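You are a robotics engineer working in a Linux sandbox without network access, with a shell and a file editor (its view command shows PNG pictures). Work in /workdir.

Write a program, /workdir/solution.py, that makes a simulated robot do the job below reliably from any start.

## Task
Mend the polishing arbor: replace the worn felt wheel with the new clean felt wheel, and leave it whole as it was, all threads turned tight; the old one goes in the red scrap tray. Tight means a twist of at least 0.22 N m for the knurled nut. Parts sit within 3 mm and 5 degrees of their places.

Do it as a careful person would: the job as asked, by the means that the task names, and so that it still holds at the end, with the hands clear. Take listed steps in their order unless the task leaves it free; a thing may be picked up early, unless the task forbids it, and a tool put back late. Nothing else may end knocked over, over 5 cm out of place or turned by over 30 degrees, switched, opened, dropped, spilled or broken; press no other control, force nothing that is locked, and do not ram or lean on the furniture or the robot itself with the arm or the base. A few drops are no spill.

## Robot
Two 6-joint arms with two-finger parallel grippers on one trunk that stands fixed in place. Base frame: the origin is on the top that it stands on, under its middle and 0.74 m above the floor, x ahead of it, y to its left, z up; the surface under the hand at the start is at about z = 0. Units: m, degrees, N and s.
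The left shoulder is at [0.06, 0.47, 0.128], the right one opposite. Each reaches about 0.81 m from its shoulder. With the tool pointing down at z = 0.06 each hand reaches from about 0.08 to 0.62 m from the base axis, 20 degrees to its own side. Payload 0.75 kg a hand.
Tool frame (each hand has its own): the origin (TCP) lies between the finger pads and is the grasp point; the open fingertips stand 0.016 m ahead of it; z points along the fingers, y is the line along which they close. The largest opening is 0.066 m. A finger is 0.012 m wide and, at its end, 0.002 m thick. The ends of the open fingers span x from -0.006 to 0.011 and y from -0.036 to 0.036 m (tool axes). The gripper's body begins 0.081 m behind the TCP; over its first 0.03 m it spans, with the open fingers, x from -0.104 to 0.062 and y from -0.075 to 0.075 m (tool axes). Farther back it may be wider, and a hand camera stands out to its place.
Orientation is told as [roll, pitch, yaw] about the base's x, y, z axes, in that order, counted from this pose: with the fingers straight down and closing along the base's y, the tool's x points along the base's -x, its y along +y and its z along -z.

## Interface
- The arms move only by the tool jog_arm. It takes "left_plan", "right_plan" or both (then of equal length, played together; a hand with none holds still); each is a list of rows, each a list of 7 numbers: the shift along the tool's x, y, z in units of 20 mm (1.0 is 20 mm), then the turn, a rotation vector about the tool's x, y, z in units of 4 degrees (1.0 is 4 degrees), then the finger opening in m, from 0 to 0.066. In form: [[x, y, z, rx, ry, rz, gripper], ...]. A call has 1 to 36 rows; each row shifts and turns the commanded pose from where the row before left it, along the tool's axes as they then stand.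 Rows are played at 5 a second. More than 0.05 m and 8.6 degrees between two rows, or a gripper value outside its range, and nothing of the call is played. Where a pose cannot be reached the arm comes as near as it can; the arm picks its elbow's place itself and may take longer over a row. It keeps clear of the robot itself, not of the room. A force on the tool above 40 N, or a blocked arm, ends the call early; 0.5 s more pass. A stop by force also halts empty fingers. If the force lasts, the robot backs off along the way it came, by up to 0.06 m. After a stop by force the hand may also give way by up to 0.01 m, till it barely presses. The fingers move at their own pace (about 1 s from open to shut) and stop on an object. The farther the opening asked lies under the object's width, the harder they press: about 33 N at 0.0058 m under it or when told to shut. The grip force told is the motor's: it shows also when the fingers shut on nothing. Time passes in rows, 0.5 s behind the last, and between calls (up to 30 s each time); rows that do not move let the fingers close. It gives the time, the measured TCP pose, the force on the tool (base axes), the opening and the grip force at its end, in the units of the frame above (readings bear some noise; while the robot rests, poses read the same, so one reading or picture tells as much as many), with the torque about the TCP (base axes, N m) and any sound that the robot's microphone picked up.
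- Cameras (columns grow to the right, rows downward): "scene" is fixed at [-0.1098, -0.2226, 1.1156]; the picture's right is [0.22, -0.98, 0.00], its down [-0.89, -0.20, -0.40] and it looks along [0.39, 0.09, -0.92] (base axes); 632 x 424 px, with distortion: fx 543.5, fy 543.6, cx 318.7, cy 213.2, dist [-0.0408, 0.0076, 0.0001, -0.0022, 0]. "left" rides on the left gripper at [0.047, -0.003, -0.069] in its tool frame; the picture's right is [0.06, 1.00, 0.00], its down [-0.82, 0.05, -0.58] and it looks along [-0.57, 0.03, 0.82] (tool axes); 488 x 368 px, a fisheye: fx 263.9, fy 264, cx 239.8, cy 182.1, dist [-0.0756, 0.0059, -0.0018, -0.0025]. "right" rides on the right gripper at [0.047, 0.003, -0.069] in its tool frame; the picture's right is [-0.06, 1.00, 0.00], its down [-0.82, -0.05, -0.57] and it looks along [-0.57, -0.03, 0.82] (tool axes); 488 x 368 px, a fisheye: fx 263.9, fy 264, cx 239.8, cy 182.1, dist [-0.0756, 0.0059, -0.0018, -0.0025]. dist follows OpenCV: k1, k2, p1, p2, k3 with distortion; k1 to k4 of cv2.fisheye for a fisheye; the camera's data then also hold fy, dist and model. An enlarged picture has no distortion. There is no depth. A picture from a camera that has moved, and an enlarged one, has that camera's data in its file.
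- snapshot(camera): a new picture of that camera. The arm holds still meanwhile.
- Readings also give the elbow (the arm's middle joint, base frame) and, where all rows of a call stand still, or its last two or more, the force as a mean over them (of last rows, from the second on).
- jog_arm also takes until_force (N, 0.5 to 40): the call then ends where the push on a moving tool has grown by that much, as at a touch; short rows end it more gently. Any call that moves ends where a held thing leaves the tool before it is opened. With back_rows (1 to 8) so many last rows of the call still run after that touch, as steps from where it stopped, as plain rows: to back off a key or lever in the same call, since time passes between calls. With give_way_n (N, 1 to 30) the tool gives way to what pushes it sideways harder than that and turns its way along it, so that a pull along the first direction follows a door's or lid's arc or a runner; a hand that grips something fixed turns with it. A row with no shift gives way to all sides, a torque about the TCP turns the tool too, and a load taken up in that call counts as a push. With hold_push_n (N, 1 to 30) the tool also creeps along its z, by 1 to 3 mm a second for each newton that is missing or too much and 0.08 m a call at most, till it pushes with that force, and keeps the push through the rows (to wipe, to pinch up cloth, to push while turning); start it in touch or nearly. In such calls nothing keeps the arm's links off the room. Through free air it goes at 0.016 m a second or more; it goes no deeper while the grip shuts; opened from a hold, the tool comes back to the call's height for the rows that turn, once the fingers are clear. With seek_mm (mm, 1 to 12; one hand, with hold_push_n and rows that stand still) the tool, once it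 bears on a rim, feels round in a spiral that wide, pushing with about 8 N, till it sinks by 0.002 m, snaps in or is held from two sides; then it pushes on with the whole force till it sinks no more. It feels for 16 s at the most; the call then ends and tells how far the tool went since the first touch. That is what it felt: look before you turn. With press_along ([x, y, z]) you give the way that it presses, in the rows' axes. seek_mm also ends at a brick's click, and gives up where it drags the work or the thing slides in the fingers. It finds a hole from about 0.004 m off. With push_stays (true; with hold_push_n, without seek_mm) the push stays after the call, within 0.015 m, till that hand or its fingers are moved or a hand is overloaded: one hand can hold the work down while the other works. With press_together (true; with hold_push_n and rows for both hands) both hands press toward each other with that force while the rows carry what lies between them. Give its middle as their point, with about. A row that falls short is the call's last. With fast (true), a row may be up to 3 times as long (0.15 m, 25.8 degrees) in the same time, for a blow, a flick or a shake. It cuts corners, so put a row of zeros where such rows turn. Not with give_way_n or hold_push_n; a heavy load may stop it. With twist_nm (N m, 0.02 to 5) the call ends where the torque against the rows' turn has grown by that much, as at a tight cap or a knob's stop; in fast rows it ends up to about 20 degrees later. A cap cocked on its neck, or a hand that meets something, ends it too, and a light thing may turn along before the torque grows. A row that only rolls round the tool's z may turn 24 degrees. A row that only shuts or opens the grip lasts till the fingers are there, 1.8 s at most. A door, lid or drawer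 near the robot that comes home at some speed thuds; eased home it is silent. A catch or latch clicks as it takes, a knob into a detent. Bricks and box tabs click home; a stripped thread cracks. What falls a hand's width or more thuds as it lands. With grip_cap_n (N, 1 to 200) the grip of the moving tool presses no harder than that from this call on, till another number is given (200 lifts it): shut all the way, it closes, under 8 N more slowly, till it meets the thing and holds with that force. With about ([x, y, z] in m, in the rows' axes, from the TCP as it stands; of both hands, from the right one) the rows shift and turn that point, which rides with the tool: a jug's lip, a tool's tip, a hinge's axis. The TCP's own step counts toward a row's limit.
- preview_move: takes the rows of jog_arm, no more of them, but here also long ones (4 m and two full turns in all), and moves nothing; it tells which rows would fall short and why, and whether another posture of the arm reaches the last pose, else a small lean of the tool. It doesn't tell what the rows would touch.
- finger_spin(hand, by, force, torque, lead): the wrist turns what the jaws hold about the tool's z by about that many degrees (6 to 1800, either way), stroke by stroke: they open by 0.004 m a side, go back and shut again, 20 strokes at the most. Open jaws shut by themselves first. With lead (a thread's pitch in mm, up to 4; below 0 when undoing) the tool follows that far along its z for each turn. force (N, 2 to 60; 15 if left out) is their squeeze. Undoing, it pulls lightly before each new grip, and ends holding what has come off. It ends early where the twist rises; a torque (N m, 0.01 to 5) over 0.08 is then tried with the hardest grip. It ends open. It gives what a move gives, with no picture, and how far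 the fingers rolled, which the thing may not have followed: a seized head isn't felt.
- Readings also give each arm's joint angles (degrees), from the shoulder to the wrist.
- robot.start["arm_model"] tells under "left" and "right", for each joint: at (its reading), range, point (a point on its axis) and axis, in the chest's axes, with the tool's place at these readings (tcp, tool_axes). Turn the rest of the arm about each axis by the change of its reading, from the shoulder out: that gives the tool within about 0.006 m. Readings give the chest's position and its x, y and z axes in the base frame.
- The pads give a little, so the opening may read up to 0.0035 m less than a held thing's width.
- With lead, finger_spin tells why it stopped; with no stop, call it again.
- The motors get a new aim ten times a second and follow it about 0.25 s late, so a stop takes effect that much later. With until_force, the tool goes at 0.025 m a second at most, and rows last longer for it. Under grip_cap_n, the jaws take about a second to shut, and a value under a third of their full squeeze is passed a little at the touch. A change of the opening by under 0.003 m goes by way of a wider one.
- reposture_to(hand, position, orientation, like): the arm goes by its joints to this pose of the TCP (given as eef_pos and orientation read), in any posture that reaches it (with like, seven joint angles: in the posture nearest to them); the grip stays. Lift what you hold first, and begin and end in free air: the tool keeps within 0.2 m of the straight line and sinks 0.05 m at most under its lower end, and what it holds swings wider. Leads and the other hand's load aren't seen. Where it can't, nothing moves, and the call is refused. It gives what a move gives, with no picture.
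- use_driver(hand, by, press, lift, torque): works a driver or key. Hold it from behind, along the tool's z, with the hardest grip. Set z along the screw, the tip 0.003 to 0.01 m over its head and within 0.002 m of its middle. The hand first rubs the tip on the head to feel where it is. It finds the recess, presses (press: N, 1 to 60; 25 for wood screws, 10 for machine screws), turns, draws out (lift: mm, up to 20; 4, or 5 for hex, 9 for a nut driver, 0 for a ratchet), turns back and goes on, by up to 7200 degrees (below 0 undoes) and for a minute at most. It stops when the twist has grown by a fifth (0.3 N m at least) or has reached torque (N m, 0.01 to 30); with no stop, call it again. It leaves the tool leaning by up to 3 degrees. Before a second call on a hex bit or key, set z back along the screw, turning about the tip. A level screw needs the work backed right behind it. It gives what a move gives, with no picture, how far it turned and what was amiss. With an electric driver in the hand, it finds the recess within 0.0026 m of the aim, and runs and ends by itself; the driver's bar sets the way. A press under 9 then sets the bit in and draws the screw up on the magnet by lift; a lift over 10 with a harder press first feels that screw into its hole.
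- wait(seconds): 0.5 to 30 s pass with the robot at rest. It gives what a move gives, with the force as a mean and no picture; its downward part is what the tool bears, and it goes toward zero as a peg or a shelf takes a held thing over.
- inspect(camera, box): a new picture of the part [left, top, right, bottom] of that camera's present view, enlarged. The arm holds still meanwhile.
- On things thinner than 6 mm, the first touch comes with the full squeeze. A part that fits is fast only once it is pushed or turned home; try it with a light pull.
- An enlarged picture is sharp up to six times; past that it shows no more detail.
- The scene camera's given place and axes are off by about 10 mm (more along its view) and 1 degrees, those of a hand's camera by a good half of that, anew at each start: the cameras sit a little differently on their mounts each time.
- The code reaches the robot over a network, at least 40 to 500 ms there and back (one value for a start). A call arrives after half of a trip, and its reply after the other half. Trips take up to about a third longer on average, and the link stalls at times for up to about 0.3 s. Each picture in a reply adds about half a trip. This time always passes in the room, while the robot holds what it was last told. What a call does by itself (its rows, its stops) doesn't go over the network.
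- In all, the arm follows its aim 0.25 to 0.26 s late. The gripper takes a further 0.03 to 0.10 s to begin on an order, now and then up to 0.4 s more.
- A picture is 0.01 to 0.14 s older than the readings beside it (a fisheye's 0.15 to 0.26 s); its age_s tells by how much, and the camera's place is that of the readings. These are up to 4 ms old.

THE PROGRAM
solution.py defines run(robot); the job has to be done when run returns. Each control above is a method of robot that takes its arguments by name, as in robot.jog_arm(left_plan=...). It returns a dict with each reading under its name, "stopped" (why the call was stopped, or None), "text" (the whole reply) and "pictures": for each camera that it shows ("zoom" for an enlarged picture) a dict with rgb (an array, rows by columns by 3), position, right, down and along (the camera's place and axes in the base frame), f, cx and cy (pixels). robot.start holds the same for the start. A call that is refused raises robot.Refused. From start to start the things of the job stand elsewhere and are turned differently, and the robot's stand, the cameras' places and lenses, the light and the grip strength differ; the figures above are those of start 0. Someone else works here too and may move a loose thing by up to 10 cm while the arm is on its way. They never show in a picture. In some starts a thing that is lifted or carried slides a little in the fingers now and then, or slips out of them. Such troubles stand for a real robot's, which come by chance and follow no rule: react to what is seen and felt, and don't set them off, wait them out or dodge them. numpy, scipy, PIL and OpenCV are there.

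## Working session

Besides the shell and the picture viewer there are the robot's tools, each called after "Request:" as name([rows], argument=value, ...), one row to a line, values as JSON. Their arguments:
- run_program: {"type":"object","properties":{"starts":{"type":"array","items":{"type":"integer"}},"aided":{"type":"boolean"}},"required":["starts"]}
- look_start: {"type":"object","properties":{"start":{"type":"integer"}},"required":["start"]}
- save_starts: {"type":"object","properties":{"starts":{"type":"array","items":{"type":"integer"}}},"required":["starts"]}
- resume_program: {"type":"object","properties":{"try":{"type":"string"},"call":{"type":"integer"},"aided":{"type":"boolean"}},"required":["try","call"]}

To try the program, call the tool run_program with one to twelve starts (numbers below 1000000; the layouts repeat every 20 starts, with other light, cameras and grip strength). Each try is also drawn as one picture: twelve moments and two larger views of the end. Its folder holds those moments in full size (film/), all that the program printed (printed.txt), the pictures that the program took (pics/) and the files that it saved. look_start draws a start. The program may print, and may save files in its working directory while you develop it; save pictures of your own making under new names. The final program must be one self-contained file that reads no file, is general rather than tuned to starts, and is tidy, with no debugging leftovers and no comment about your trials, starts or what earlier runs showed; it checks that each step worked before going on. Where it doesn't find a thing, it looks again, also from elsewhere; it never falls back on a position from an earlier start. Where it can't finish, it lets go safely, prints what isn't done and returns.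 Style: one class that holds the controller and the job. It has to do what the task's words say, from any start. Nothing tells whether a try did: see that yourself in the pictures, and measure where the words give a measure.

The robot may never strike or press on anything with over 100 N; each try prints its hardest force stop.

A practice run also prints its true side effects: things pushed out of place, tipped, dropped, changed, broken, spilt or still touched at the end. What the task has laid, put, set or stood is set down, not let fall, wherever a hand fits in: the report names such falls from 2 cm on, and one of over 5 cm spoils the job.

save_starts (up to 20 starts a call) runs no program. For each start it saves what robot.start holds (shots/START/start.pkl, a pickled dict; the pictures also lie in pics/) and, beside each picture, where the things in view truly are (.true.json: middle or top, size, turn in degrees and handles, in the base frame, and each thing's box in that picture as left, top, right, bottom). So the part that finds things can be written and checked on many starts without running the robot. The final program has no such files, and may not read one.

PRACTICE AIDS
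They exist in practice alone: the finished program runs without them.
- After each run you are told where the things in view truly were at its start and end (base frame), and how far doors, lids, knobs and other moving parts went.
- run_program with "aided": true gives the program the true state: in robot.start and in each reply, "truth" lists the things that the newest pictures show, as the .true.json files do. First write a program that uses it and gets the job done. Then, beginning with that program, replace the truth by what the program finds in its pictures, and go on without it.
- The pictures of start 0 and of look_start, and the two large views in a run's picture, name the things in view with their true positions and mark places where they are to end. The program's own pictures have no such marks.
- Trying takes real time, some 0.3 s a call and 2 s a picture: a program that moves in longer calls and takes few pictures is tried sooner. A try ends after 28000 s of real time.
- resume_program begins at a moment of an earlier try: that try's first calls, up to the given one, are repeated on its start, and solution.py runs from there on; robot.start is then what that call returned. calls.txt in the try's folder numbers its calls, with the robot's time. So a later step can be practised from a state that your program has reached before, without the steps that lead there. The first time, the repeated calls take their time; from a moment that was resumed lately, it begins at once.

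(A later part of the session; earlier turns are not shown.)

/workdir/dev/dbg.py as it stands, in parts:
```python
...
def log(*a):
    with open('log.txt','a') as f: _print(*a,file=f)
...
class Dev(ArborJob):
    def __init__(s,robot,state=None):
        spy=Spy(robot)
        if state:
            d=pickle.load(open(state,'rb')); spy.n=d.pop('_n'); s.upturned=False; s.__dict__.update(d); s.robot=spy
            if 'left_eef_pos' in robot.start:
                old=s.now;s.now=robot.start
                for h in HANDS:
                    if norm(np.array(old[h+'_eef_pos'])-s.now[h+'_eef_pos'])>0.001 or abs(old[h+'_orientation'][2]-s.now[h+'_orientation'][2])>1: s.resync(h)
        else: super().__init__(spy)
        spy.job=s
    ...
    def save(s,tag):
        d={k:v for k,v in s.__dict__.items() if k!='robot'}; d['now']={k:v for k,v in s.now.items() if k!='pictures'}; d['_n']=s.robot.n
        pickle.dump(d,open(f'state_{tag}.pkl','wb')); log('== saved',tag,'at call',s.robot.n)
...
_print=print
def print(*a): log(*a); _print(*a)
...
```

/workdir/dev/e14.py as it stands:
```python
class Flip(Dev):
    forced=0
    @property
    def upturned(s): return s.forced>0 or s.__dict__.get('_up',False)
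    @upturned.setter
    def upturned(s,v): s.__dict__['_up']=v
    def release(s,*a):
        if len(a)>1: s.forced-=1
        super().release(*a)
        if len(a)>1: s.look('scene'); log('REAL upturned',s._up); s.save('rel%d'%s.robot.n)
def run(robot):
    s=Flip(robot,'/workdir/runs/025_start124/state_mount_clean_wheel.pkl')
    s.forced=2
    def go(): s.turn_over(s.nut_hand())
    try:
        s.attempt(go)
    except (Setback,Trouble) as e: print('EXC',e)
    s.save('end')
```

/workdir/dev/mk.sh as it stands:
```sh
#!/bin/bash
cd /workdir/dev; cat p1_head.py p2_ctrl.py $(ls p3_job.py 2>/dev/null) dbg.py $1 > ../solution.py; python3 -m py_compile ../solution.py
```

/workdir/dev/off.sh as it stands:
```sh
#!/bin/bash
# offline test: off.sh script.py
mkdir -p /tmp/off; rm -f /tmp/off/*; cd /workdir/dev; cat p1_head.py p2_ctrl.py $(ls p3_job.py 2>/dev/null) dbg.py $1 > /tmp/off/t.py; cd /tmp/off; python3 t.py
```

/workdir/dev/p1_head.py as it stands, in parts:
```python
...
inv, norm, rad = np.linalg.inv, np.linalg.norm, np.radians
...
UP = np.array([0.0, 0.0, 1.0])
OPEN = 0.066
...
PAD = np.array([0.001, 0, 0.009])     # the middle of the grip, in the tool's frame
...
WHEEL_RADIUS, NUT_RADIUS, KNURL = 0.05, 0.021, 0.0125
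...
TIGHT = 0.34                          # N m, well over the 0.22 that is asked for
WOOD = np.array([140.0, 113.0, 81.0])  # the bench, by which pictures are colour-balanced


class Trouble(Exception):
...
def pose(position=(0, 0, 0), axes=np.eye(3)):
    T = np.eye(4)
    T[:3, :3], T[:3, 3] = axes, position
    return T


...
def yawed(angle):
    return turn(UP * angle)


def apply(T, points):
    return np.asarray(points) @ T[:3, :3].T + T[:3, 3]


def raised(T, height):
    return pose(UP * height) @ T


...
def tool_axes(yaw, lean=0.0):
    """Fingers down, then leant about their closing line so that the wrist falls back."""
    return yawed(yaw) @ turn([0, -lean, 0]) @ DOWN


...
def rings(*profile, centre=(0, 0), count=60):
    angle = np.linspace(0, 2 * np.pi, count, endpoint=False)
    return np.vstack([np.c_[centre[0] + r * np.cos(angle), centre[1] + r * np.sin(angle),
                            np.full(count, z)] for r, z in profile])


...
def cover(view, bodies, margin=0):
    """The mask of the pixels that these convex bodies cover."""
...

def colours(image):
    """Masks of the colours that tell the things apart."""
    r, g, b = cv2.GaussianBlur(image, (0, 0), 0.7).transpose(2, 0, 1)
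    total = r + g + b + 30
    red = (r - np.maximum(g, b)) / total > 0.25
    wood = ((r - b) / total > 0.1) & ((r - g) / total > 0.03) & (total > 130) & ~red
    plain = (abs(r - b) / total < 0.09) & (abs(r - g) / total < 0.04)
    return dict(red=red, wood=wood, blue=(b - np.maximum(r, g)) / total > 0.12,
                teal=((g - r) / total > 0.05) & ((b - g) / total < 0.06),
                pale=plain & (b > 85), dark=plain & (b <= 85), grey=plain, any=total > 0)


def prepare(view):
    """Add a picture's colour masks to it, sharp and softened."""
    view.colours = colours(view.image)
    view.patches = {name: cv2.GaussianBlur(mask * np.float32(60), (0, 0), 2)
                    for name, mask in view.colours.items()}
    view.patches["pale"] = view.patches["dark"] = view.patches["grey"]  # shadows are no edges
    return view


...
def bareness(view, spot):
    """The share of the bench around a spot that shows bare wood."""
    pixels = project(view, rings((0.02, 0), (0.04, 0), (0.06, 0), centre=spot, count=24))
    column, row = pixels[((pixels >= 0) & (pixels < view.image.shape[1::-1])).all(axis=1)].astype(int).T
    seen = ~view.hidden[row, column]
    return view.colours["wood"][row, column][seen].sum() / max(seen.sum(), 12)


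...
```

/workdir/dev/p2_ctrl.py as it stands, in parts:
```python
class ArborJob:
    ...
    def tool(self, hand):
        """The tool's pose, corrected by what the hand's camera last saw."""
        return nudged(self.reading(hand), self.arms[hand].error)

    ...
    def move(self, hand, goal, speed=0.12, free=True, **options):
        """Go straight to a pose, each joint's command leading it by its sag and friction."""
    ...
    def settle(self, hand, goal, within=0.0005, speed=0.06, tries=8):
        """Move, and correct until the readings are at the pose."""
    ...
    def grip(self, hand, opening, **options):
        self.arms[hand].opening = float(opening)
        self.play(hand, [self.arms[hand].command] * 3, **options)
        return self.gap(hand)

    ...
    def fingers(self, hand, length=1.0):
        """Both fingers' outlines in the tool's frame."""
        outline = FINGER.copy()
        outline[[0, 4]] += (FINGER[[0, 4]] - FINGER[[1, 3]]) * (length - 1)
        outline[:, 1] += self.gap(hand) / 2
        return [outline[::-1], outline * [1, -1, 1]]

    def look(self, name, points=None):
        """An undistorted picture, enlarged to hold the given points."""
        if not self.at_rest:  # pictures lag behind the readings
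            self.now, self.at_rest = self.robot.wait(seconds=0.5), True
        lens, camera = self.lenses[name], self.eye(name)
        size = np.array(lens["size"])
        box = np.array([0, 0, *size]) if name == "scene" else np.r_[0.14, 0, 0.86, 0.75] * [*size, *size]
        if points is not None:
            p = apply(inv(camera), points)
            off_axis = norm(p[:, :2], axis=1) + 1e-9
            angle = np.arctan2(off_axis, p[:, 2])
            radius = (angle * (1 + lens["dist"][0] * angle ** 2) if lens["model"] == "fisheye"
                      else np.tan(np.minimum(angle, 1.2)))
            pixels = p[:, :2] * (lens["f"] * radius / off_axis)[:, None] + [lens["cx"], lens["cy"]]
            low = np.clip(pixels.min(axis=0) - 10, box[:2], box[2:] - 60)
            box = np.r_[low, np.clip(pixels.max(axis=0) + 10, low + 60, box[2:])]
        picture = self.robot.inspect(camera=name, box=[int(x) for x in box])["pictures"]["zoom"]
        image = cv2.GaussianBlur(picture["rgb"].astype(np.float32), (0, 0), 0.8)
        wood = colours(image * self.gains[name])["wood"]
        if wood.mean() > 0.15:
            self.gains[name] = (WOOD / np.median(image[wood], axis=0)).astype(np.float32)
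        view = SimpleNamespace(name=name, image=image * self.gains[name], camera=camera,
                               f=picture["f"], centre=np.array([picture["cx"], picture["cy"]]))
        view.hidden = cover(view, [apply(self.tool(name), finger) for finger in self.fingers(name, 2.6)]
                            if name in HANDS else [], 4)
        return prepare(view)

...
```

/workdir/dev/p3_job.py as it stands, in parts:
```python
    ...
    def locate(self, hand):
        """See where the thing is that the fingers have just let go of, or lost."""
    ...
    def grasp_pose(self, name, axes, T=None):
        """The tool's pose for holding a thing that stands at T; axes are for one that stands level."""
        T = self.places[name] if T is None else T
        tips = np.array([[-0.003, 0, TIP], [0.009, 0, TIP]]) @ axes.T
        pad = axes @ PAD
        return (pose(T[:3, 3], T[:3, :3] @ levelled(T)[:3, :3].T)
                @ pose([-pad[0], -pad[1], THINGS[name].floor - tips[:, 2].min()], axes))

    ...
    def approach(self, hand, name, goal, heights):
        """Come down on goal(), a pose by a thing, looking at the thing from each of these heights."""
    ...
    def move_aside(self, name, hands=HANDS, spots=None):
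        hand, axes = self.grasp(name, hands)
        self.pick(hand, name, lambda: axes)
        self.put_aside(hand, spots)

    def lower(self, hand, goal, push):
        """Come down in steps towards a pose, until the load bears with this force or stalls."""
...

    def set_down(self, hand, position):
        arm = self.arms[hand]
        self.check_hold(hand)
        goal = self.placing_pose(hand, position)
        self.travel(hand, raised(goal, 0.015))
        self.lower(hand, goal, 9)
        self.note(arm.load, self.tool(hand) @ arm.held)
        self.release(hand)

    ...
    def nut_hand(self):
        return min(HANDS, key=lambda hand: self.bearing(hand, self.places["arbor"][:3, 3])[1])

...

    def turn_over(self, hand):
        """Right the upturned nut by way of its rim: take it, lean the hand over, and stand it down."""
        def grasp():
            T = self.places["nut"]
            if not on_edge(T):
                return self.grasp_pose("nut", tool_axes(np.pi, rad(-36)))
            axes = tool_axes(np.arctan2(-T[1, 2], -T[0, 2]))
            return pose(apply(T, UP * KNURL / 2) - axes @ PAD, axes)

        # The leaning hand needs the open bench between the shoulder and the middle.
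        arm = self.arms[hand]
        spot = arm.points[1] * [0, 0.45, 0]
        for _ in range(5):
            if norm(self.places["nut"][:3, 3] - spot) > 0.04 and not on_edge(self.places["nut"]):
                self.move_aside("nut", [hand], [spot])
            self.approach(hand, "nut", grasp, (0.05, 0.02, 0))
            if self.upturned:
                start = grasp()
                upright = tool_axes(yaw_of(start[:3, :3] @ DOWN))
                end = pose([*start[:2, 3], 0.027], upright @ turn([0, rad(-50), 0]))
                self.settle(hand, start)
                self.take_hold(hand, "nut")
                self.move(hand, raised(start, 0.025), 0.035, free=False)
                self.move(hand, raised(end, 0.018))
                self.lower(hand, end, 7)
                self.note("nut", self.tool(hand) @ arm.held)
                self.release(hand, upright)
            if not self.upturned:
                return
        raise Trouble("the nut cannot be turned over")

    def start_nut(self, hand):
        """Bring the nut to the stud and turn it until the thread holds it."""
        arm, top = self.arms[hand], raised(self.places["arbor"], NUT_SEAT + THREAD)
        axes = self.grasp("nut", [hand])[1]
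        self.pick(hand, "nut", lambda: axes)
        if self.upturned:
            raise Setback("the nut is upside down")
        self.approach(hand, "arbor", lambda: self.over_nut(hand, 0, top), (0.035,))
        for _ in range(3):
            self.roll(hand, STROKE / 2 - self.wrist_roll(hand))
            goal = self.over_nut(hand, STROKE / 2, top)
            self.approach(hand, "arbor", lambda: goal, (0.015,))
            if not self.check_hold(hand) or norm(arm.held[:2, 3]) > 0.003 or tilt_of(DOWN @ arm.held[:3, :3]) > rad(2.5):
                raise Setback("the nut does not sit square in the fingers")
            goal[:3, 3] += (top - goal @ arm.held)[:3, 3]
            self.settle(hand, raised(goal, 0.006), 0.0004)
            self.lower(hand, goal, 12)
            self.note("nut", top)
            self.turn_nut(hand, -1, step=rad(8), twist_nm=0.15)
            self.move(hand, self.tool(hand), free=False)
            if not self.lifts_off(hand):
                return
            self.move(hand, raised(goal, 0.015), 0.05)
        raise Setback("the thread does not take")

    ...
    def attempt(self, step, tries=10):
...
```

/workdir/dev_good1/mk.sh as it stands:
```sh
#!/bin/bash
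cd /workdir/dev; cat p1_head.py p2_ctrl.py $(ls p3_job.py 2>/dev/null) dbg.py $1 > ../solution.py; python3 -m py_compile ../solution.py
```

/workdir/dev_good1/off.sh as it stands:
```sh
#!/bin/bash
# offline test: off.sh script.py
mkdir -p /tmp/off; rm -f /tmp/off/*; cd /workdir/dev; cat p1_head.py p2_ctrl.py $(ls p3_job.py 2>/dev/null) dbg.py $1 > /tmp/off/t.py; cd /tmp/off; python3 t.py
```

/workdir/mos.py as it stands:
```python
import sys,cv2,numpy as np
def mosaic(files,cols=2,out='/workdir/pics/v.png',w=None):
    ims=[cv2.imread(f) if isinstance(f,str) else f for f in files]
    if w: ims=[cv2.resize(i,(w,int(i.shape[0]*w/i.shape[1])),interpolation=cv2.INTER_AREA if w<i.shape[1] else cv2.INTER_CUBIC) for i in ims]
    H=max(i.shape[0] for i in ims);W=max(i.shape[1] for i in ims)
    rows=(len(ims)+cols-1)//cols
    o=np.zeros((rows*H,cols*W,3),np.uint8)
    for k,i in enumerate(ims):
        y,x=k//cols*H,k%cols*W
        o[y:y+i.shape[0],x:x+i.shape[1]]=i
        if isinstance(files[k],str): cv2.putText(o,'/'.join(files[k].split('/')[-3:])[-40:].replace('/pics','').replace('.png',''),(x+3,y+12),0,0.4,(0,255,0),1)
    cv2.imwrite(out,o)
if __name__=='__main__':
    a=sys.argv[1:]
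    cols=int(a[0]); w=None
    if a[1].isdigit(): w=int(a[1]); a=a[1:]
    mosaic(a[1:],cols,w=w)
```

```bash
cd /workdir && R=runs/029_start124; grep -v '   fit\|CREEP' $R/log.txt | cut -c1-170 | tail -8; ls $R/*.png; python3 mos.py 1 700 $(ls $R/v*.png | tail -1)
```

```text
NOTE nut [140.  159.8   0.3] tilt 0.5 yaw 126.8  UPTURNED
#242 306s jog_ar l 3  [139.8 165.1  17.7] [1.7, -0.1, -73.4] F [0.5, -2.3, -0.5] M -0.05 g 0.0399 33.0 
#243 309s jog_ar l 12  [140.1 167.   85. ] [1.7, 0.5, -73.4] F [-0.8, -0.3, -7.5] M -0.02 g 0.0399 33.2 
#244 311s jog_ar l 6  [139.2 167.5 185.7] [1.7, 1.0, -73.3] F [0.1, -0.4, -6.6] M 0.02 g 0.0399 33.4 
#245 313s jog_ar l 8  [ -0.  217.9 189.4] [1.5, 0.3, -100.9] F [-2.2, -7.7, -0.2] M -0.01 g 0.0399 32.7 
#246 315s jog_ar l 6  [  1.3 216.3  88.2] [1.2, 0.7, -101.2] F [-0.4, -0.6, 3.2] M -0.01 g 0.0399 33.1 
EXC there is no room on the bench
== saved end at call 248
runs/029_start124/film.png
runs/029_start124/v232_left.png
runs/029_start124/v235_left.png
runs/029_start124/v238_left.png
runs/029_start124/v248_left.png
```

View /workdir/pics/v.png

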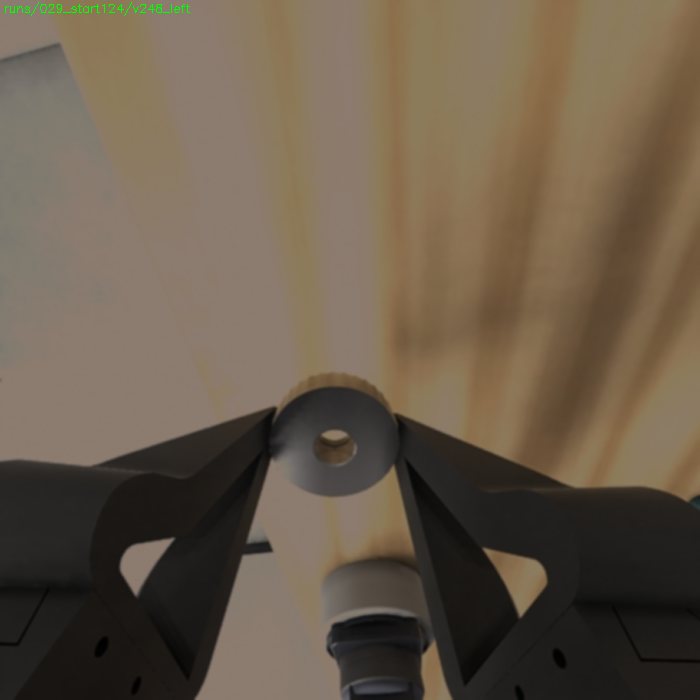

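```bash
cd /workdir && python3 - <<'EOF'
p='dev/p1_head.py'; s=open(p).read()
s=s.replace('''    """The share of the bench around a spot that shows bare wood."""''','''    """The share of the bench around a spot that shows bare wood, or the lamp's glare on it."""''')
s=s.replace('''    return view.colours["wood"][row, column][seen].sum() / max(seen.sum(), 12)''','''    return (view.colours["wood"] | view.glare)[row, column][seen].sum() / max(seen.sum(), 12)''')
open(p,'w').write(s)
p='dev/p2_ctrl.py'; s=open(p).read()
s=s.replace('''        view = SimpleNamespace(name=name, image=image * self.gains[name], camera=camera,
                               f=picture["f"], centre=np.array([picture["cx"], picture["cy"]]))''','''        view = SimpleNamespace(name=name, image=image * self.gains[name], glare=image[..., 0] > 240,
                               camera=camera, f=picture["f"], centre=np.array([picture["cx"], picture["cy"]]))''')
open(p,'w').write(s)
p='dev/dbg.py'; s=open(p).read()
s=s.replace("s.robot=spy\n","s.robot=spy\n            if not hasattr(s.bench,'glare'): s.bench.glare=np.zeros_like(s.bench.hidden)\n",1)
open(p,'w').write(s)
from PIL import Image; import numpy as np, glob
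f=sorted(glob.glob('runs/029_start124/pics/*.png'))[-1]; a=np.array(Image.open(f)); print(f,a.shape); print(a[200,::40])
EOF
dev/mk.sh e14.py
```

```text
runs/029_start124/pics/285_zoom.png (488, 488, 3)
[[226 249 255]
 [241 255 255]
 [250 254 254]
 [255 255 248]
 [255 254 255]
 [255 255 232]
 [255 255 255]
 [246 223 173]
 [246 231 186]
 [208 183 138]
 [217 200 159]
 [184 163 129]
 [206 185 141]]
```

Request:
resume_program(try="025_start124", call=227)

```text
start 124: the program ran to its end; ended at 428 s after 103 calls; force stops 0; side effects: none; picture: runs/030_start124/film.png
truly, at the start (base frame, m): clean felt wheel middle [0.318, 0.204, 0.022], turned -82.0 degrees; knurled nut middle [0.305, 0.02, 0.126], turned -90.0 degrees; worn felt wheel middle [0.305, 0.02, 0.095], turned -90.0 degrees; felt scrap top [0.31, -0.21, 0.004], turned -93.0 degrees; red scrap tray middle [0.31, -0.21, 0.015], turned -93.0 degrees; leaflet middle [0.567, 0.08, 0.133], turned -91.0 degrees
truly, at the end (base frame, m): clean felt wheel middle [0.305, 0.02, 0.095], turned -90.0 degrees; knurled nut middle [-0.013, 0.208, 0.021], turned -87.0 degrees; worn felt wheel middle [0.312, -0.204, 0.026], turned -105.0 degrees; felt scrap top [0.311, -0.209, 0.004], turned -93.0 degrees; red scrap tray middle [0.311, -0.209, 0.015], turned -93.0 degrees
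EXC the nut is nowhere to be seen
```

```bash
cd /workdir && R=runs/030_start124; grep -v '   fit\|CREEP' $R/log.txt | cut -c1-150 | sed -n '16,60p'; ls $R/*.png | tr '\n' ' ' | sed 's#runs/030_start124/##g'
```

```text
#248 318s jog_ar l 3  [  1.8 216.9  32.8] [1.6, 0.7, -100.8] F [0.1, -1.6, 3.0] M 0.05 g 0.0402 33.1 
LOWER nut 11.3/2 9.1/2 6.5/4 3.6/2 0.3/4 -0.1/18
NOTE nut [ -0.2 211.3  -0.2] tilt 0.2 yaw 102.6  UPTURNED
#256 325s jog_ar l 3  [ -0.1 217.5  17.3] [1.2, 0.7, -100.9] F [-2.5, -3.0, 0.8] M 0.0 g 0.0661 0.1 
#257 327s jog_ar l 5  [  0.6 220.3  54.7] [1.4, 1.1, -100.9] F [0.3, 0.1, -6.1] M -0.03 g 0.0661 0.0 
NOTE nut [  0.6 209.9  -0.5] tilt 1.2 yaw 103.0  UPTURNED
#260 331s jog_ar l 7  [ -2.1 221.4 186.7] [1.1, 1.1, -101.3] F [-0.6, 0.2, -4.1] M -0.03 g 0.0661 0.0 
#261 335s jog_ar l 17  [ -7.8 217.4 187.8] [-0.2, 38.0, -177.9] F [-4.9, -6.8, 1.2] M 0.1 g 0.0661 0.0 
#262 337s jog_ar l 7  [ -4.5 215.7  66.7] [0.8, 37.7, -177.1] F [-0.7, -0.7, 3.8] M 0.16 g 0.0661 0.0 
NOTE nut [ -0.6 206.1   1.8] tilt 1.0 yaw 100.9  UPTURNED
#265 340s jog_ar l 2  [ -4.9 213.3  39.1] [-2.2, 37.5, -179.1] F [2.0, 4.1, 1.9] M 0.02 g 0.0661 0.0 
NOTE nut [ -0.3 206.7   1.7] tilt 1.9 yaw 100.2  UPTURNED
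NOTE nut [ -1.  207.7   2.5] tilt 3.1 yaw 98.8  UPTURNED
#274 350s jog_ar l 3  [ -6.2 215.2  19.3] [2.6, 36.0, -176.4] F [-1.8, -2.3, 0.6] M 0.09 g 0.0411 32.0 
#275 351s jog_ar l 5  [ -4.9 218.   43.2] [2.5, 36.1, -176.4] F [1.0, -0.2, -7.6] M -0.11 g 0.0411 32.9 
#276 355s jog_ar l 17  [ -4.5 210.8  46.5] [1.3, -48.8, -177.8] F [-1.9, 3.7, 0.2] M 0.01 g 0.0411 32.5 
LOWER nut 20.4/1 18.0/2 14.9/3 13.2/3 9.3/3 5.7/3 2.3/2 0.3/3 -0.2/13
NOTE nut [-24.5 205.5  19.6] tilt 86.1 yaw 99.3  UPTURNED
#287 364s jog_ar l 3  [ -5.7 212.4  24.8] [-0.1, -49.0, -176.6] F [-0.3, -0.5, -4.6] M 0.09 g 0.0658 0.2 
#288 366s jog_ar l 5  [ -6.  212.1  65.8] [0.2, -49.1, -176.8] F [-0.6, 0.4, -6.2] M 0.22 g 0.0658 0.0 
#289 368s jog_ar l 11  [ -6.3 214.   63.6] [-1.0, 1.4, -177.0] F [1.7, 6.6, -2.0] M 0.01 g 0.0658 0.0 
#297 377s jog_ar l 2  [ -7.3 215.9 102.7] [-1.0, 1.6, -177.0] F [0.2, -0.5, -4.2] M -0.06 g 0.0658 0.0 
#304 384s jog_ar l 5  [ -8.2 216.8 188.1] [-1.1, 1.3, -177.5] F [-0.4, 0.5, -5.4] M -0.02 g 0.0658 0.0 
#305 392s jog_ar l 33  [261.  428.7 238.2] [-0.4, -0.9, -11.4] F [-4.5, 0.1, -3.5] M 0.01 g 0.0658 0.0 
#308 396s jog_ar l 14  [200.6 126.3 279.3] [0.7, -1.5, 1.9] F [-3.3, 8.6, -5.9] M -0.03 g 0.0658 0.1 
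#312 403s jog_ar l 15  [261.8 427.9 240.5] [0.1, -1.6, -10.8] F [6.2, -1.7, 4.7] M 0.02 g 0.0658 0.1 
#313 406s jog_ar r 15  [ 199.7 -119.8  281.3] [0.7, 3.1, 1.1] F [-2.8, -7.9, -5.4] M 0.01 g 0.0658 0.1 
#318 413s jog_ar r 14  [ 259.6 -423.5  241.6] [2.5, 3.1, 14.8] F [4.2, 0.7, 2.8] M 0.04 g 0.0658 0.1 
#319 415s jog_ar l 7  [201.6 307.2 276.7] [1.2, -1.2, 2.2] F [-3.7, 3.2, -6.3] M -0.03 g 0.0658 0.1 
#324 421s jog_ar l 7  [262.6 429.4 238.8] [0.6, -0.9, -11.0] F [0.3, -0.8, 4.0] M 0.02 g 0.0658 0.1 
#325 423s jog_ar r 7  [ 200.2 -299.8  280. ] [1.0, 3.7, 1.8] F [-2.8, -3.9, -5.6] M -0.04 g 0.0658 0.1 
#328 426s jog_ar r 7  [ 260.9 -421.9  243.2] [2.3, 4.0, 14.7] F [-0.1, 0.3, 3.5] M 0.03 g 0.0658 0.0 
EXC the nut is nowhere to be seen
== saved end at call 330
film.png v232_left.png v235_left.png v238_left.png v246_left.png v247_left.png v259_left.png v264_left.png v267_left.png v270_left.png v291_left.png v292_left.png v293_left.png v294_left.png v295_left.png v296_left.png v299_left.png v300_left.png v301_left.png v302_left.png v303_left.png v307_scene.png v310_left.png v311_left.png v315_right.png v316_right.png v317_right.png v321_left.png v322_left.png v323_left.png v327_right.png v330_scene.png 
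```

```bash
cd /workdir && R=runs/030_start124; grep 'fit v291' $R/log.txt | cut -c1-150; python3 mos.py 3 420 $R/v247_left.png $R/v259_left.png $R/v270_left.png $R/v291_left.png $R/v292_left.png $R/v299_left.png
```

```text
   fit v291 0.15 hole:0.13 face:0.15 fill 0.31 moved mm   3.7  -4.7  11.6 deg   3.0   5.8   8.2
   fit v291 0.13 hole:0.13 face:0.13 fill 0.30 moved mm  -0.4   1.9  -1.5 deg   0.7  -4.0  -3.6
   fit v291 0.08 face:0.11 fill 0.28 moved mm  -1.0   0.9  -2.7 deg  -0.8  -0.8  -2.2
   fit v291 0.14 hole:0.25 face:0.09 fill 0.33 moved mm   9.1   0.1  22.6 deg   1.8   8.0   1.7
   fit v291 0.15 boss:0.15 face:0.15 fill 0.40 moved mm   1.1  -0.9   1.1 deg   1.9  -5.8  -2.5
   fit v291 0.21 boss:0.19 face:0.22 fill 0.37 moved mm  -0.4   2.0  -7.0 deg   1.6  -9.9 -10.6
   fit v291 0.08 boss:0.09 face:0.08 fill 0.39 moved mm   0.9   0.0   2.2 deg  -0.3   0.3   0.7
   fit v291 0.16 boss:0.25 face:0.09 fill 0.39 moved mm   0.0  -1.1   0.7 deg  -0.8   3.3   1.9
   fit v291 0.11 boss:0.14 face:0.08 fill 0.35 moved mm  -2.6  -0.6  -0.8 deg  -3.4   3.0   1.4
   fit v291 0.22 boss:0.23 face:0.20 fill 0.27 moved mm   3.4  -0.1   5.4 deg  -3.0  -3.8  -3.0
   fit v291 0.11 boss:0.14 face:0.08 fill 0.26 moved mm   0.6  -0.5  -0.9 deg   0.7  -2.3   0.6
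   fit v291 0.17 boss:0.20 face:0.15 fill 0.38 moved mm  -0.9   1.4  -0.7 deg   1.3   1.7  -3.9
```

View /workdir/pics/v.png

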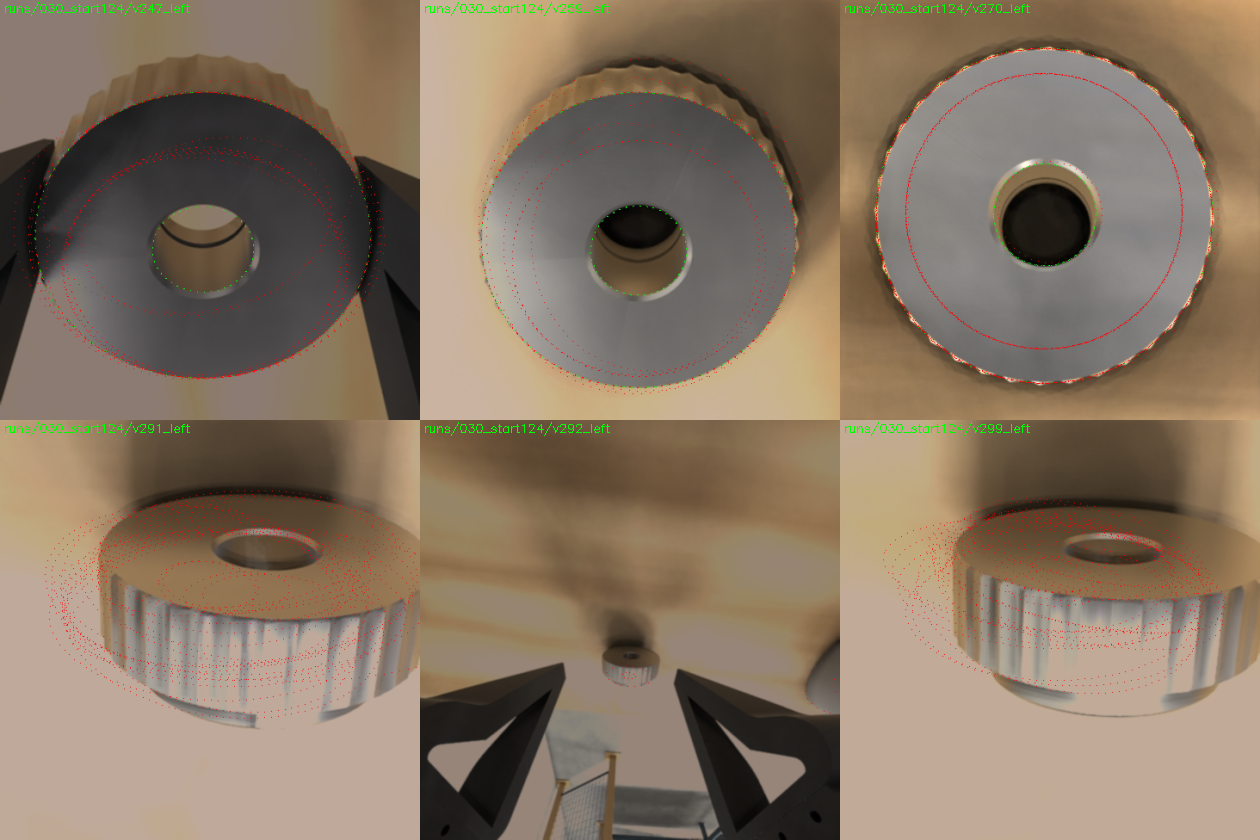

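```bash
cd /workdir && python3 - <<'EOF'
p='dev/p3_job.py'; s=open(p).read()
old=s[s.index('    def turn_over('):s.index('    def start_nut(')]
new='''    def turn_over(self, hand):
        """Right the upturned nut in two leans of the hand, standing it on its rim between them."""
        def grasp():
            return self.grasp_pose("nut", tool_axes(np.pi, rad(-36)))

        def leant(angle):
            axes = tool_axes(np.pi, rad(angle))
            return pose(middle - axes @ PAD, axes)

        # The leaning hand needs the open bench between the shoulder and the trunk.
        spot = self.arms[hand].points[1] * [0, 0.45, 0]
        if norm(self.places["nut"][:3, 3] - spot) > 0.04:
            self.move_aside("nut", [hand], [spot])
        self.approach(hand, "nut", grasp, (0.05, 0.02, 0))
        middle = self.places["nut"][:3, 3] + NUT_RADIUS * UP
        for start in (grasp(), leant(0)):
            self.settle(hand, start)
            self.take_hold(hand, "nut")
            self.move(hand, raised(start, 0.015), 0.035, free=False)
            self.move(hand, raised(leant(50), 0.01))
            self.lower(hand, leant(50), 7)
            self.let_go(hand)
        self.move(hand, raised(leant(0), 0.04))
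        self.locate(hand)

'''
s=s.replace(old,new)
old=s[s.index('    def release('):s.index('    def set_down(')]
new='''    def let_go(self, hand):
        """Stop pressing, and open the fingers."""
        self.arms[hand].held = None
        self.move(hand, self.tool(hand), free=False)
        self.grip(hand, OPEN)

    def release(self, hand):
        """Let go, lift the fingers clear and look where the thing is."""
        self.let_go(hand)
        self.move(hand, raised(self.tool(hand), 0.04), 0.06)
        self.locate(hand)

'''
s=s.replace(old,new)
open(p,'w').write(s)
EOF
cat > dev/flip.py <<'EOF'
class Flip(Dev):
    shots=False
    def take_hold(s,hand,name):
        if s.shots and abs(s.tool(hand)[2,2])>0.99 and s.tool(hand)[2,3]>0.026 and s.tool(hand)[2,3]<0.05:
            here=s.tool(hand)
            for h,yaw in ((0.04,0),(0.08,0),(0.08,60),(0.08,120),(0.08,180)):
                sign=1 if hand=='left' else -1
                s.move(hand,pose(here[:3,3]+h*UP,yawed(sign*rad(yaw))@here[:3,:3])); v=s.look(hand); v2=s.look(hand,apply(here,rings((0.035,-0.01),(0.035,0.03))))
                log('RIM',v.n,v2.n,here[:3,3])
            s.move(hand,raised(here,0.08)); s.move(hand,raised(here,0.02)); s.settle(hand,here)
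        super().take_hold(hand,name)
EOF
cat > dev/e13.py <<'EOF'
def run(robot):
    s=Flip(robot,'/workdir/runs/025_start124/state_mount_clean_wheel.pkl')
    s.shots=True
    def go(): s.turn_over(s.nut_hand()); print('upturned',s.upturned,s.places['nut'][:3,3])
    try:
        s.attempt(go); s.save('flipped'); s.attempt(s.fit_nut)
    except (Setback,Trouble) as e: print('EXC',e)
    s.save('end')
EOF
cat dev/flip.py dev/e13.py > dev/e14.py; dev/mk.sh e14.py
```

```text
(no output)
```

Request:
resume_program(try="025_start124", call=227)

```text
start 124: the program ran to its end; ended at 976 s after 588 calls; force stops 0; side effects: felt nut is still touched; picture: runs/031_start124/film.png
truly, at the start (base frame, m): clean felt wheel middle [0.318, 0.204, 0.022], turned -82.0 degrees; knurled nut middle [0.305, 0.02, 0.126], turned -90.0 degrees; worn felt wheel middle [0.305, 0.02, 0.095], turned -90.0 degrees; felt scrap top [0.31, -0.21, 0.004], turned -93.0 degrees; red scrap tray middle [0.31, -0.21, 0.015], turned -93.0 degrees; leaflet middle [0.567, 0.08, 0.133], turned -91.0 degrees
truly, at the end (base frame, m): clean felt wheel middle [0.305, 0.02, 0.095], turned -90.0 degrees; knurled nut middle [0.305, 0.013, 0.214], turned -109.0 degrees; worn felt wheel middle [0.312, -0.204, 0.026], turned -105.0 degrees; felt scrap top [0.311, -0.209, 0.004], turned -93.0 degrees; leaflet middle [0.567, 0.08, 0.133], turned -91.0 degrees; red scrap tray middle [0.311, -0.209, 0.015], turned -93.0 degrees
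upturned True [ 0.016   0.1995 -0.0015]
Setback: the hand's camera does not show the arbor.
Setback: the hand's camera does not show the arbor.
Setback: the hand's camera does not show the arbor.
Setback: the hand's camera does not show the arbor.
Setback: the hand's camera does not show the arbor.
Setback: the hand's camera does not show the arbor.
Setback: the hand's camera does not show the arbor.
Setback: the hand's camera does not show the arbor.
Setback: the hand's camera does not show the arbor.
Setback: the hand's camera does not show the arbor.
EXC there were too many setbacks
```

```bash
cd /workdir && R=runs/031_start124; grep -n 'Setback\|saved\|RIM\|LOWER' $R/log.txt | head -30 | cut -c1-150; n=$(grep -n Setback $R/log.txt | head -1 | cut -d: -f1); sed -n "$((n-16)),${n}p" $R/log.txt | cut -c1-150
```

```text
69:LOWER nut 14.3/3 11.4/2 7.7/2 4.9/2 1.6/3 0.1/14
136:LOWER nut 11.8/0 9.4/3 6.5/2 3.3/1 0.2/2 -2.1/2 -2.5/14
141:RIM 293 294 [-0.0015  0.2082  0.0319]
144:RIM 297 298 [-0.0015  0.2082  0.0319]
147:RIM 301 302 [-0.0015  0.2082  0.0319]
150:RIM 305 306 [-0.0015  0.2082  0.0319]
153:RIM 309 310 [-0.0015  0.2082  0.0319]
160:LOWER nut 9.4/2 7.1/3 4.1/2 0.9/3 -2.2/2 -2.7/11
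191:== saved go at call 335
192:== saved flipped at call 335
274:LOWER nut 10.0/-0 7.9/2 4.8/2 1.1/2 -1.8/5 -1.9/9
279:RIM 375 376 [0.067  0.1346 0.0314]
282:RIM 379 380 [0.067  0.1346 0.0314]
285:RIM 383 384 [0.067  0.1346 0.0314]
288:RIM 387 388 [0.067  0.1346 0.0314]
291:RIM 391 392 [0.067  0.1346 0.0314]
298:LOWER nut 8.5/0 5.3/2 2.8/2 -0.7/2 -3.2/4 -3.3/12
394:Setback: the hand's camera does not show the arbor.
396:== saved recover441 at call 441
414:LOWER nut 13.1/1 8.9/1 6.9/3 4.3/2 1.5/2 -0.9/3 -1.9/11
500:Setback: the hand's camera does not show the arbor.
502:== saved recover482 at call 482
520:LOWER nut 13.9/3 10.5/3 7.6/3 4.0/2 1.5/2 -1.6/6 -2.0/12
602:Setback: the hand's camera does not show the arbor.
604:== saved recover522 at call 522
622:LOWER nut 12.4/3 9.7/2 6.0/2 3.7/3 0.5/2 -1.5/11
700:Setback: the hand's camera does not show the arbor.
702:== saved recover566 at call 566
720:LOWER nut 12.6/1 10.9/3 7.3/3 4.0/2 0.9/3 -1.4/9
802:Setback: the hand's camera does not show the arbor.
#433 550s jog_ar l 12  [303.9  17.6 188.9] [0.5, 0.4, -60.0] F [-8.4, 14.5, -7.2] M 0.02 g 0.0401 32.6 
CREEP mm   0.3   0.5  -0.5 deg   0.0  -0.2  -0.0
   fit v436 0.85 hub:0.79 felt:0.93 screw:0.76 plate:0.81 fill 0.13 moved mm   1.2   0.7   0.5 deg   0.3  -0.5   0.0
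   fit v436 0.87 hub:0.83 felt:0.96 screw:0.68 plate:0.85 fill 0.13 moved mm   1.2   0.7   0.5 deg   0.3  -0.5   0.0
   fit v436 0.88 hub:0.84 felt:0.98 screw:0.68 plate:0.83 fill 0.13 moved mm   1.2   0.7   0.5 deg   0.3  -0.5   0.0
   fit v436 0.88 hub:0.87 felt:0.96 screw:0.70 plate:0.86 fill 0.13 moved mm   0.0   0.0  -0.0 deg   0.3  -0.5   0.0
#438 554s jog_ar l 2  [307.6  18.4 219.6] [1.6, 0.3, -59.6] F [-7.8, 15.8, -6.7] M -0.04 g 0.0401 32.5 
CREEP mm   0.0   0.1   0.5 deg   0.0   0.0   0.0
   fit v440 0.82 stud:0.17 hub:0.77 felt:0.93 screw:0.73 plate:0.85 fill 0.12 moved mm   1.1   0.6   0.8 deg   0.3  -0.5   0.3
   fit v440 0.81 stud:0.17 hub:0.75 felt:0.92 screw:0.75 plate:0.84 fill 0.12 moved mm   1.1   0.6   0.8 deg   0.3  -0.5   0.3
   fit v440 0.82 stud:0.17 hub:0.77 felt:0.94 screw:0.76 plate:0.84 fill 0.12 moved mm   1.1   0.6   0.8 deg   0.3  -0.4   0.3
   fit v440 0.83 stud:0.17 hub:0.79 felt:0.94 screw:0.76 plate:0.85 fill 0.12 moved mm   0.0   0.0  -0.0 deg   0.3  -0.5   0.3
   fit v441 0.87 stud:0.33 hub:0.76 felt:0.95 screw:0.69 plate:0.97 fill 0.17 moved mm  -2.4  -2.1   1.0 deg   0.2  -0.4   0.2
   fit v441 0.27 stud:0.13 hub:0.57 felt:0.42 screw:0.26 plate:0.02 fill 0.15 moved mm  14.4   6.6  -8.9 deg   5.5  -9.2   2.8
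   fit v441 0.29 stud:0.33 hub:0.15 felt:0.25 screw:0.36 plate:0.33 fill 0.18 moved mm   8.7  13.3 -28.9 deg   9.3  -2.3  -4.2
   fit v441 0.43 stud:0.20 hub:0.79 felt:0.91 screw:0.09 plate:0.03 fill 0.17 moved mm  -4.1  -1.5   1.1 deg   0.6   0.6  -6.6
Setback: the hand's camera does not show the arbor.
```

```bash
cd /workdir && R=runs/031_start124; python3 mos.py 4 320 $R/v436_left.png $R/v441_left.png $R/v293_left.png $R/v294_left.png $R/v375_left.png $R/v376_left.png $R/v379_left.png $R/v380_left.png $R/v383_left.png $R/v384_left.png $R/v387_left.png $R/v391_left.png; sed -n '160,200p' $R/log.txt | grep -v '   fit\|CREEP' | cut -c1-150
```

```text
LOWER nut 9.4/2 7.1/3 4.1/2 0.9/3 -2.2/2 -2.7/11
#330 415s jog_ar l 3  [  8.  211.4  25.2] [-0.3, -48.8, -177.2] F [-2.0, 1.2, -0.4] M 0.15 g 0.0659 0.1 
#331 418s jog_ar l 11  [ -1.4 217.   68.6] [-1.0, 1.3, -178.0] F [1.4, 5.0, -2.0] M 0.05 g 0.0659 0.0 
NOTE nut [ 16.  199.5  -1.5] tilt 1.6 yaw 110.3  UPTURNED
upturned True [ 0.016   0.1995 -0.0015]
== saved go at call 335
== saved flipped at call 335
STEP fit_nut
#336 425s jog_ar l 6  [ -4.3 218.3 187. ] [-1.2, 1.2, -178.5] F [-0.4, 0.8, -5.1] M 0.0 g 0.0659 0.1 
#337 427s jog_ar l 8  [ 10.9 207.6 187.2] [0.7, 36.5, -177.2] F [4.6, 5.4, -3.1] M -0.12 g 0.0659 0.0 
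#338 429s jog_ar l 7  [ 10.8 203.4  66.9] [1.2, 36.6, -176.5] F [-0.7, -0.6, 3.3] M 0.13 g 0.0659 0.0 
```

View /workdir/pics/v.png

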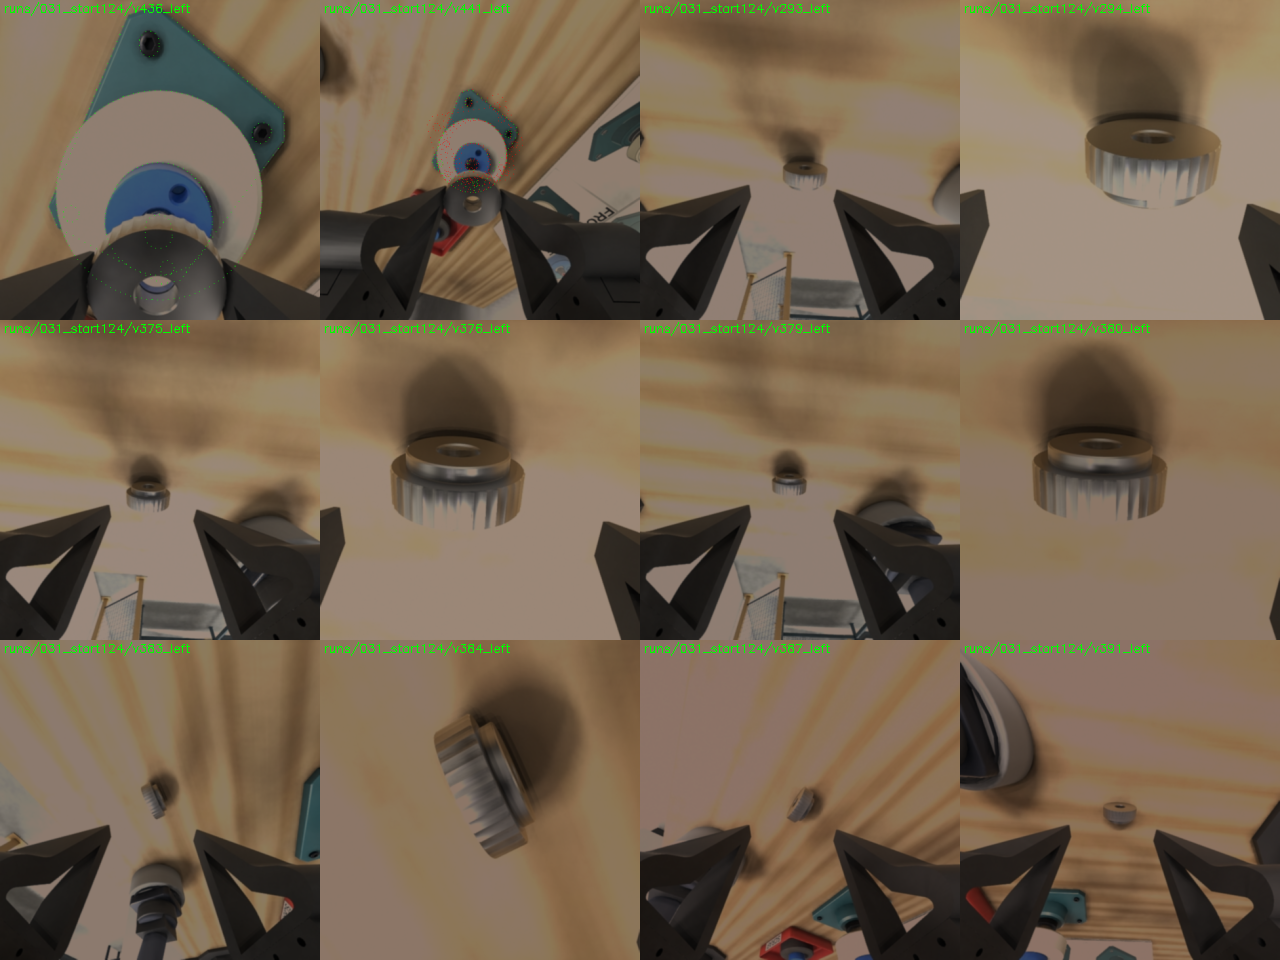

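```bash
cd /workdir && python3 - <<'EOF'
p='dev/p2_ctrl.py'; s=open(p).read()
old=s[s.index('        image = cv2.GaussianBlur(picture["rgb"]'):s.index('        view.hidden = cover(view, [apply(self.tool(name), finger)')]
new='''        raw = cv2.GaussianBlur(picture["rgb"].astype(np.float32), (0, 0), 0.8)
        glare = raw.max(axis=2) > GLARE
        wood = colours(balanced(raw, self.gains[name]))["wood"] & ~glare
        if wood.mean() > 0.15:
            self.gains[name] = (WOOD / np.median(raw[wood], axis=0)).astype(np.float32)
        view = SimpleNamespace(name=name, image=balanced(raw, self.gains[name]), glare=glare, camera=camera,
                               f=picture["f"], centre=np.array([picture["cx"], picture["cy"]]))
'''
s=s.replace(old,new); open(p,'w').write(s)
p='dev/p1_head.py'; s=open(p).read()
s=s.replace('''WOOD = np.array([140.0, 113.0, 81.0])  # the bench, by which pictures are colour-balanced
''','''WOOD = np.array([140.0, 113.0, 81.0])  # the bench, by which pictures are colour-balanced
GLARE = 240                           # brighter pixels have lost their colour
''')
s=s.replace('''def colours(image):''','''def balanced(image, gains):
    """A picture with its colour cast taken out; what is overexposed stays white."""
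    return np.minimum(image * gains, GLARE * gains.min())


def colours(image):''')
s=s.replace('''    view.patches["pale"] = view.patches["dark"] = view.patches["grey"]  # shadows are no edges
''','''    view.patches["pale"] = view.patches["dark"] = view.patches["grey"]  # shadows are no edges
    view.colours["grey"] &= ~view.glare
''')
open(p,'w').write(s)
EOF
cat > dev/t40.py <<'EOF'
import glob, json
from PIL import Image
for run in sorted(glob.glob('/workdir/runs/025_start*'))+['/workdir/runs/031_start124']:
    gains={}; out={}
    for f in sorted(glob.glob(run+'/pics/*zoom.png')):
        j=json.load(open(f[:-4]+'.json')); pos=np.array(j['position'])
        name='scene' if pos[2]>0.9 else None
        if name is None: name=j.get('camera') or j.get('of') or 'hand'
        raw=cv2.GaussianBlur(np.array(Image.open(f).convert('RGB')).astype(np.float32),(0,0),0.8)
        out.setdefault(name,[]).append((raw.max(axis=2)>240).mean())
    _print(run[-12:],{k:(len(v),np.round(np.median(v),2),np.round(np.max(v),2)) for k,v in out.items()})
_print(j)
EOF
dev/off.sh t40.py
```

```text
025_start122 {'hand': (52, np.float64(0.0), np.float64(0.1)), 'scene': (7, np.float64(0.0), np.float64(0.0))}
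025_start123 {'hand': (56, np.float64(0.0), np.float64(0.11)), 'scene': (7, np.float64(0.0), np.float64(0.0))}
025_start124 {'hand': (52, np.float64(0.12), np.float64(0.46)), 'scene': (7, np.float64(0.03), np.float64(0.03))}
025_start125 {'hand': (150, np.float64(0.0), np.float64(0.1))}
025_start126 {'hand': (54, np.float64(0.0), np.float64(0.19)), 'scene': (7, np.float64(0.0), np.float64(0.0))}
025_start127 {'hand': (50, np.float64(0.0), np.float64(0.11)), 'scene': (7, np.float64(0.0), np.float64(0.0))}
025_start128 {'hand': (97, np.float64(0.0), np.float64(0.11)), 'scene': (7, np.float64(0.0), np.float64(0.0))}
025_start129 {'hand': (50, np.float64(0.0), np.float64(0.07)), 'scene': (7, np.float64(0.0), np.float64(0.0))}
025_start130 {'hand': (90, np.float64(0.0), np.float64(0.11)), 'scene': (7, np.float64(0.0), np.float64(0.0))}
025_start131 {'hand': (59, np.float64(0.0), np.float64(0.05))}
025_start132 {'hand': (51, np.float64(0.0), np.float64(0.1)), 'scene': (7, np.float64(0.0), np.float64(0.0))}
025_start133 {'hand': (61, np.float64(0.0), np.float64(0.11))}
031_start124 {'hand': (139, np.float64(0.45), np.float64(0.83))}
{'position': [0.2814, 0.0506, 0.2911], 'right': [0.8513, 0.5246, 0.0002], 'down': [0.4294, -0.697, 0.5742], 'along': [0.3014, -0.4888, -0.8187], 'f': 204.9, 'cx': 233.8, 'cy': 323.4, 'age_s': 0.195}
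```

Request:
save_starts(starts=[200,201,202,203,204,205,206,207,208,209,210,211,212,213,214,215,216,217,218,219])

```text
shots/200: start.pkl, pics/000_scene.true.json, pics/000_right.true.json, pics/000_left.true.json
shots/201: start.pkl, pics/000_scene.true.json, pics/000_right.true.json, pics/000_left.true.json
shots/202: start.pkl, pics/000_scene.true.json, pics/000_right.true.json, pics/000_left.true.json
shots/203: start.pkl, pics/000_scene.true.json, pics/000_right.true.json, pics/000_left.true.json
shots/204: start.pkl, pics/000_scene.true.json, pics/000_right.true.json, pics/000_left.true.json
shots/205: start.pkl, pics/000_scene.true.json, pics/000_right.true.json, pics/000_left.true.json
shots/206: start.pkl, pics/000_scene.true.json, pics/000_right.true.json, pics/000_left.true.json
shots/207: start.pkl, pics/000_scene.true.json, pics/000_right.true.json, pics/000_left.true.json
shots/208: start.pkl, pics/000_scene.true.json, pics/000_right.true.json, pics/000_left.true.json
shots/209: start.pkl, pics/000_scene.true.json, pics/000_right.true.json, pics/000_left.true.json
shots/210: start.pkl, pics/000_scene.true.json, pics/000_right.true.json, pics/000_left.true.json
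shots/211: start.pkl, pics/000_scene.true.json, pics/000_right.true.json, pics/000_left.true.json
shots/212: start.pkl, pics/000_scene.true.json, pics/000_right.true.json, pics/000_left.true.json
shots/213: start.pkl, pics/000_scene.true.json, pics/000_right.true.json, pics/000_left.true.json
shots/214: start.pkl, pics/000_scene.true.json, pics/000_right.true.json, pics/000_left.true.json
shots/215: start.pkl, pics/000_scene.true.json, pics/000_right.true.json, pics/000_left.true.json
shots/216: start.pkl, pics/000_scene.true.json, pics/000_right.true.json, pics/000_left.true.json
shots/217: start.pkl, pics/000_scene.true.json, pics/000_right.true.json, pics/000_left.true.json
shots/218: start.pkl, pics/000_scene.true.json, pics/000_right.true.json, pics/000_left.true.json
shots/219: start.pkl, pics/000_scene.true.json, pics/000_right.true.json, pics/000_left.true.json
```

Request:
save_starts(starts=[220,221,222,223,224,225,226,227,228,229,230,231,232,233,234,235,236,237,238,239])

```text
shots/220: start.pkl, pics/000_scene.true.json, pics/000_right.true.json, pics/000_left.true.json
shots/221: start.pkl, pics/000_scene.true.json, pics/000_right.true.json, pics/000_left.true.json
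shots/222: start.pkl, pics/000_scene.true.json, pics/000_right.true.json, pics/000_left.true.json
shots/223: start.pkl, pics/000_scene.true.json, pics/000_right.true.json, pics/000_left.true.json
shots/224: start.pkl, pics/000_scene.true.json, pics/000_right.true.json, pics/000_left.true.json
shots/225: start.pkl, pics/000_scene.true.json, pics/000_right.true.json, pics/000_left.true.json
shots/226: start.pkl, pics/000_scene.true.json, pics/000_right.true.json, pics/000_left.true.json
shots/227: start.pkl, pics/000_scene.true.json, pics/000_right.true.json, pics/000_left.true.json
shots/228: start.pkl, pics/000_scene.true.json, pics/000_right.true.json, pics/000_left.true.json
shots/229: start.pkl, pics/000_scene.true.json, pics/000_right.true.json, pics/000_left.true.json
shots/230: start.pkl, pics/000_scene.true.json, pics/000_right.true.json, pics/000_left.true.json
shots/231: start.pkl, pics/000_scene.true.json, pics/000_right.true.json, pics/000_left.true.json
shots/232: start.pkl, pics/000_scene.true.json, pics/000_right.true.json, pics/000_left.true.json
shots/233: start.pkl, pics/000_scene.true.json, pics/000_right.true.json, pics/000_left.true.json
shots/234: start.pkl, pics/000_scene.true.json, pics/000_right.true.json, pics/000_left.true.json
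shots/235: start.pkl, pics/000_scene.true.json, pics/000_right.true.json, pics/000_left.true.json
shots/236: start.pkl, pics/000_scene.true.json, pics/000_right.true.json, pics/000_left.true.json
shots/237: start.pkl, pics/000_scene.true.json, pics/000_right.true.json, pics/000_left.true.json
shots/238: start.pkl, pics/000_scene.true.json, pics/000_right.true.json, pics/000_left.true.json
shots/239: start.pkl, pics/000_scene.true.json, pics/000_right.true.json, pics/000_left.true.json
```

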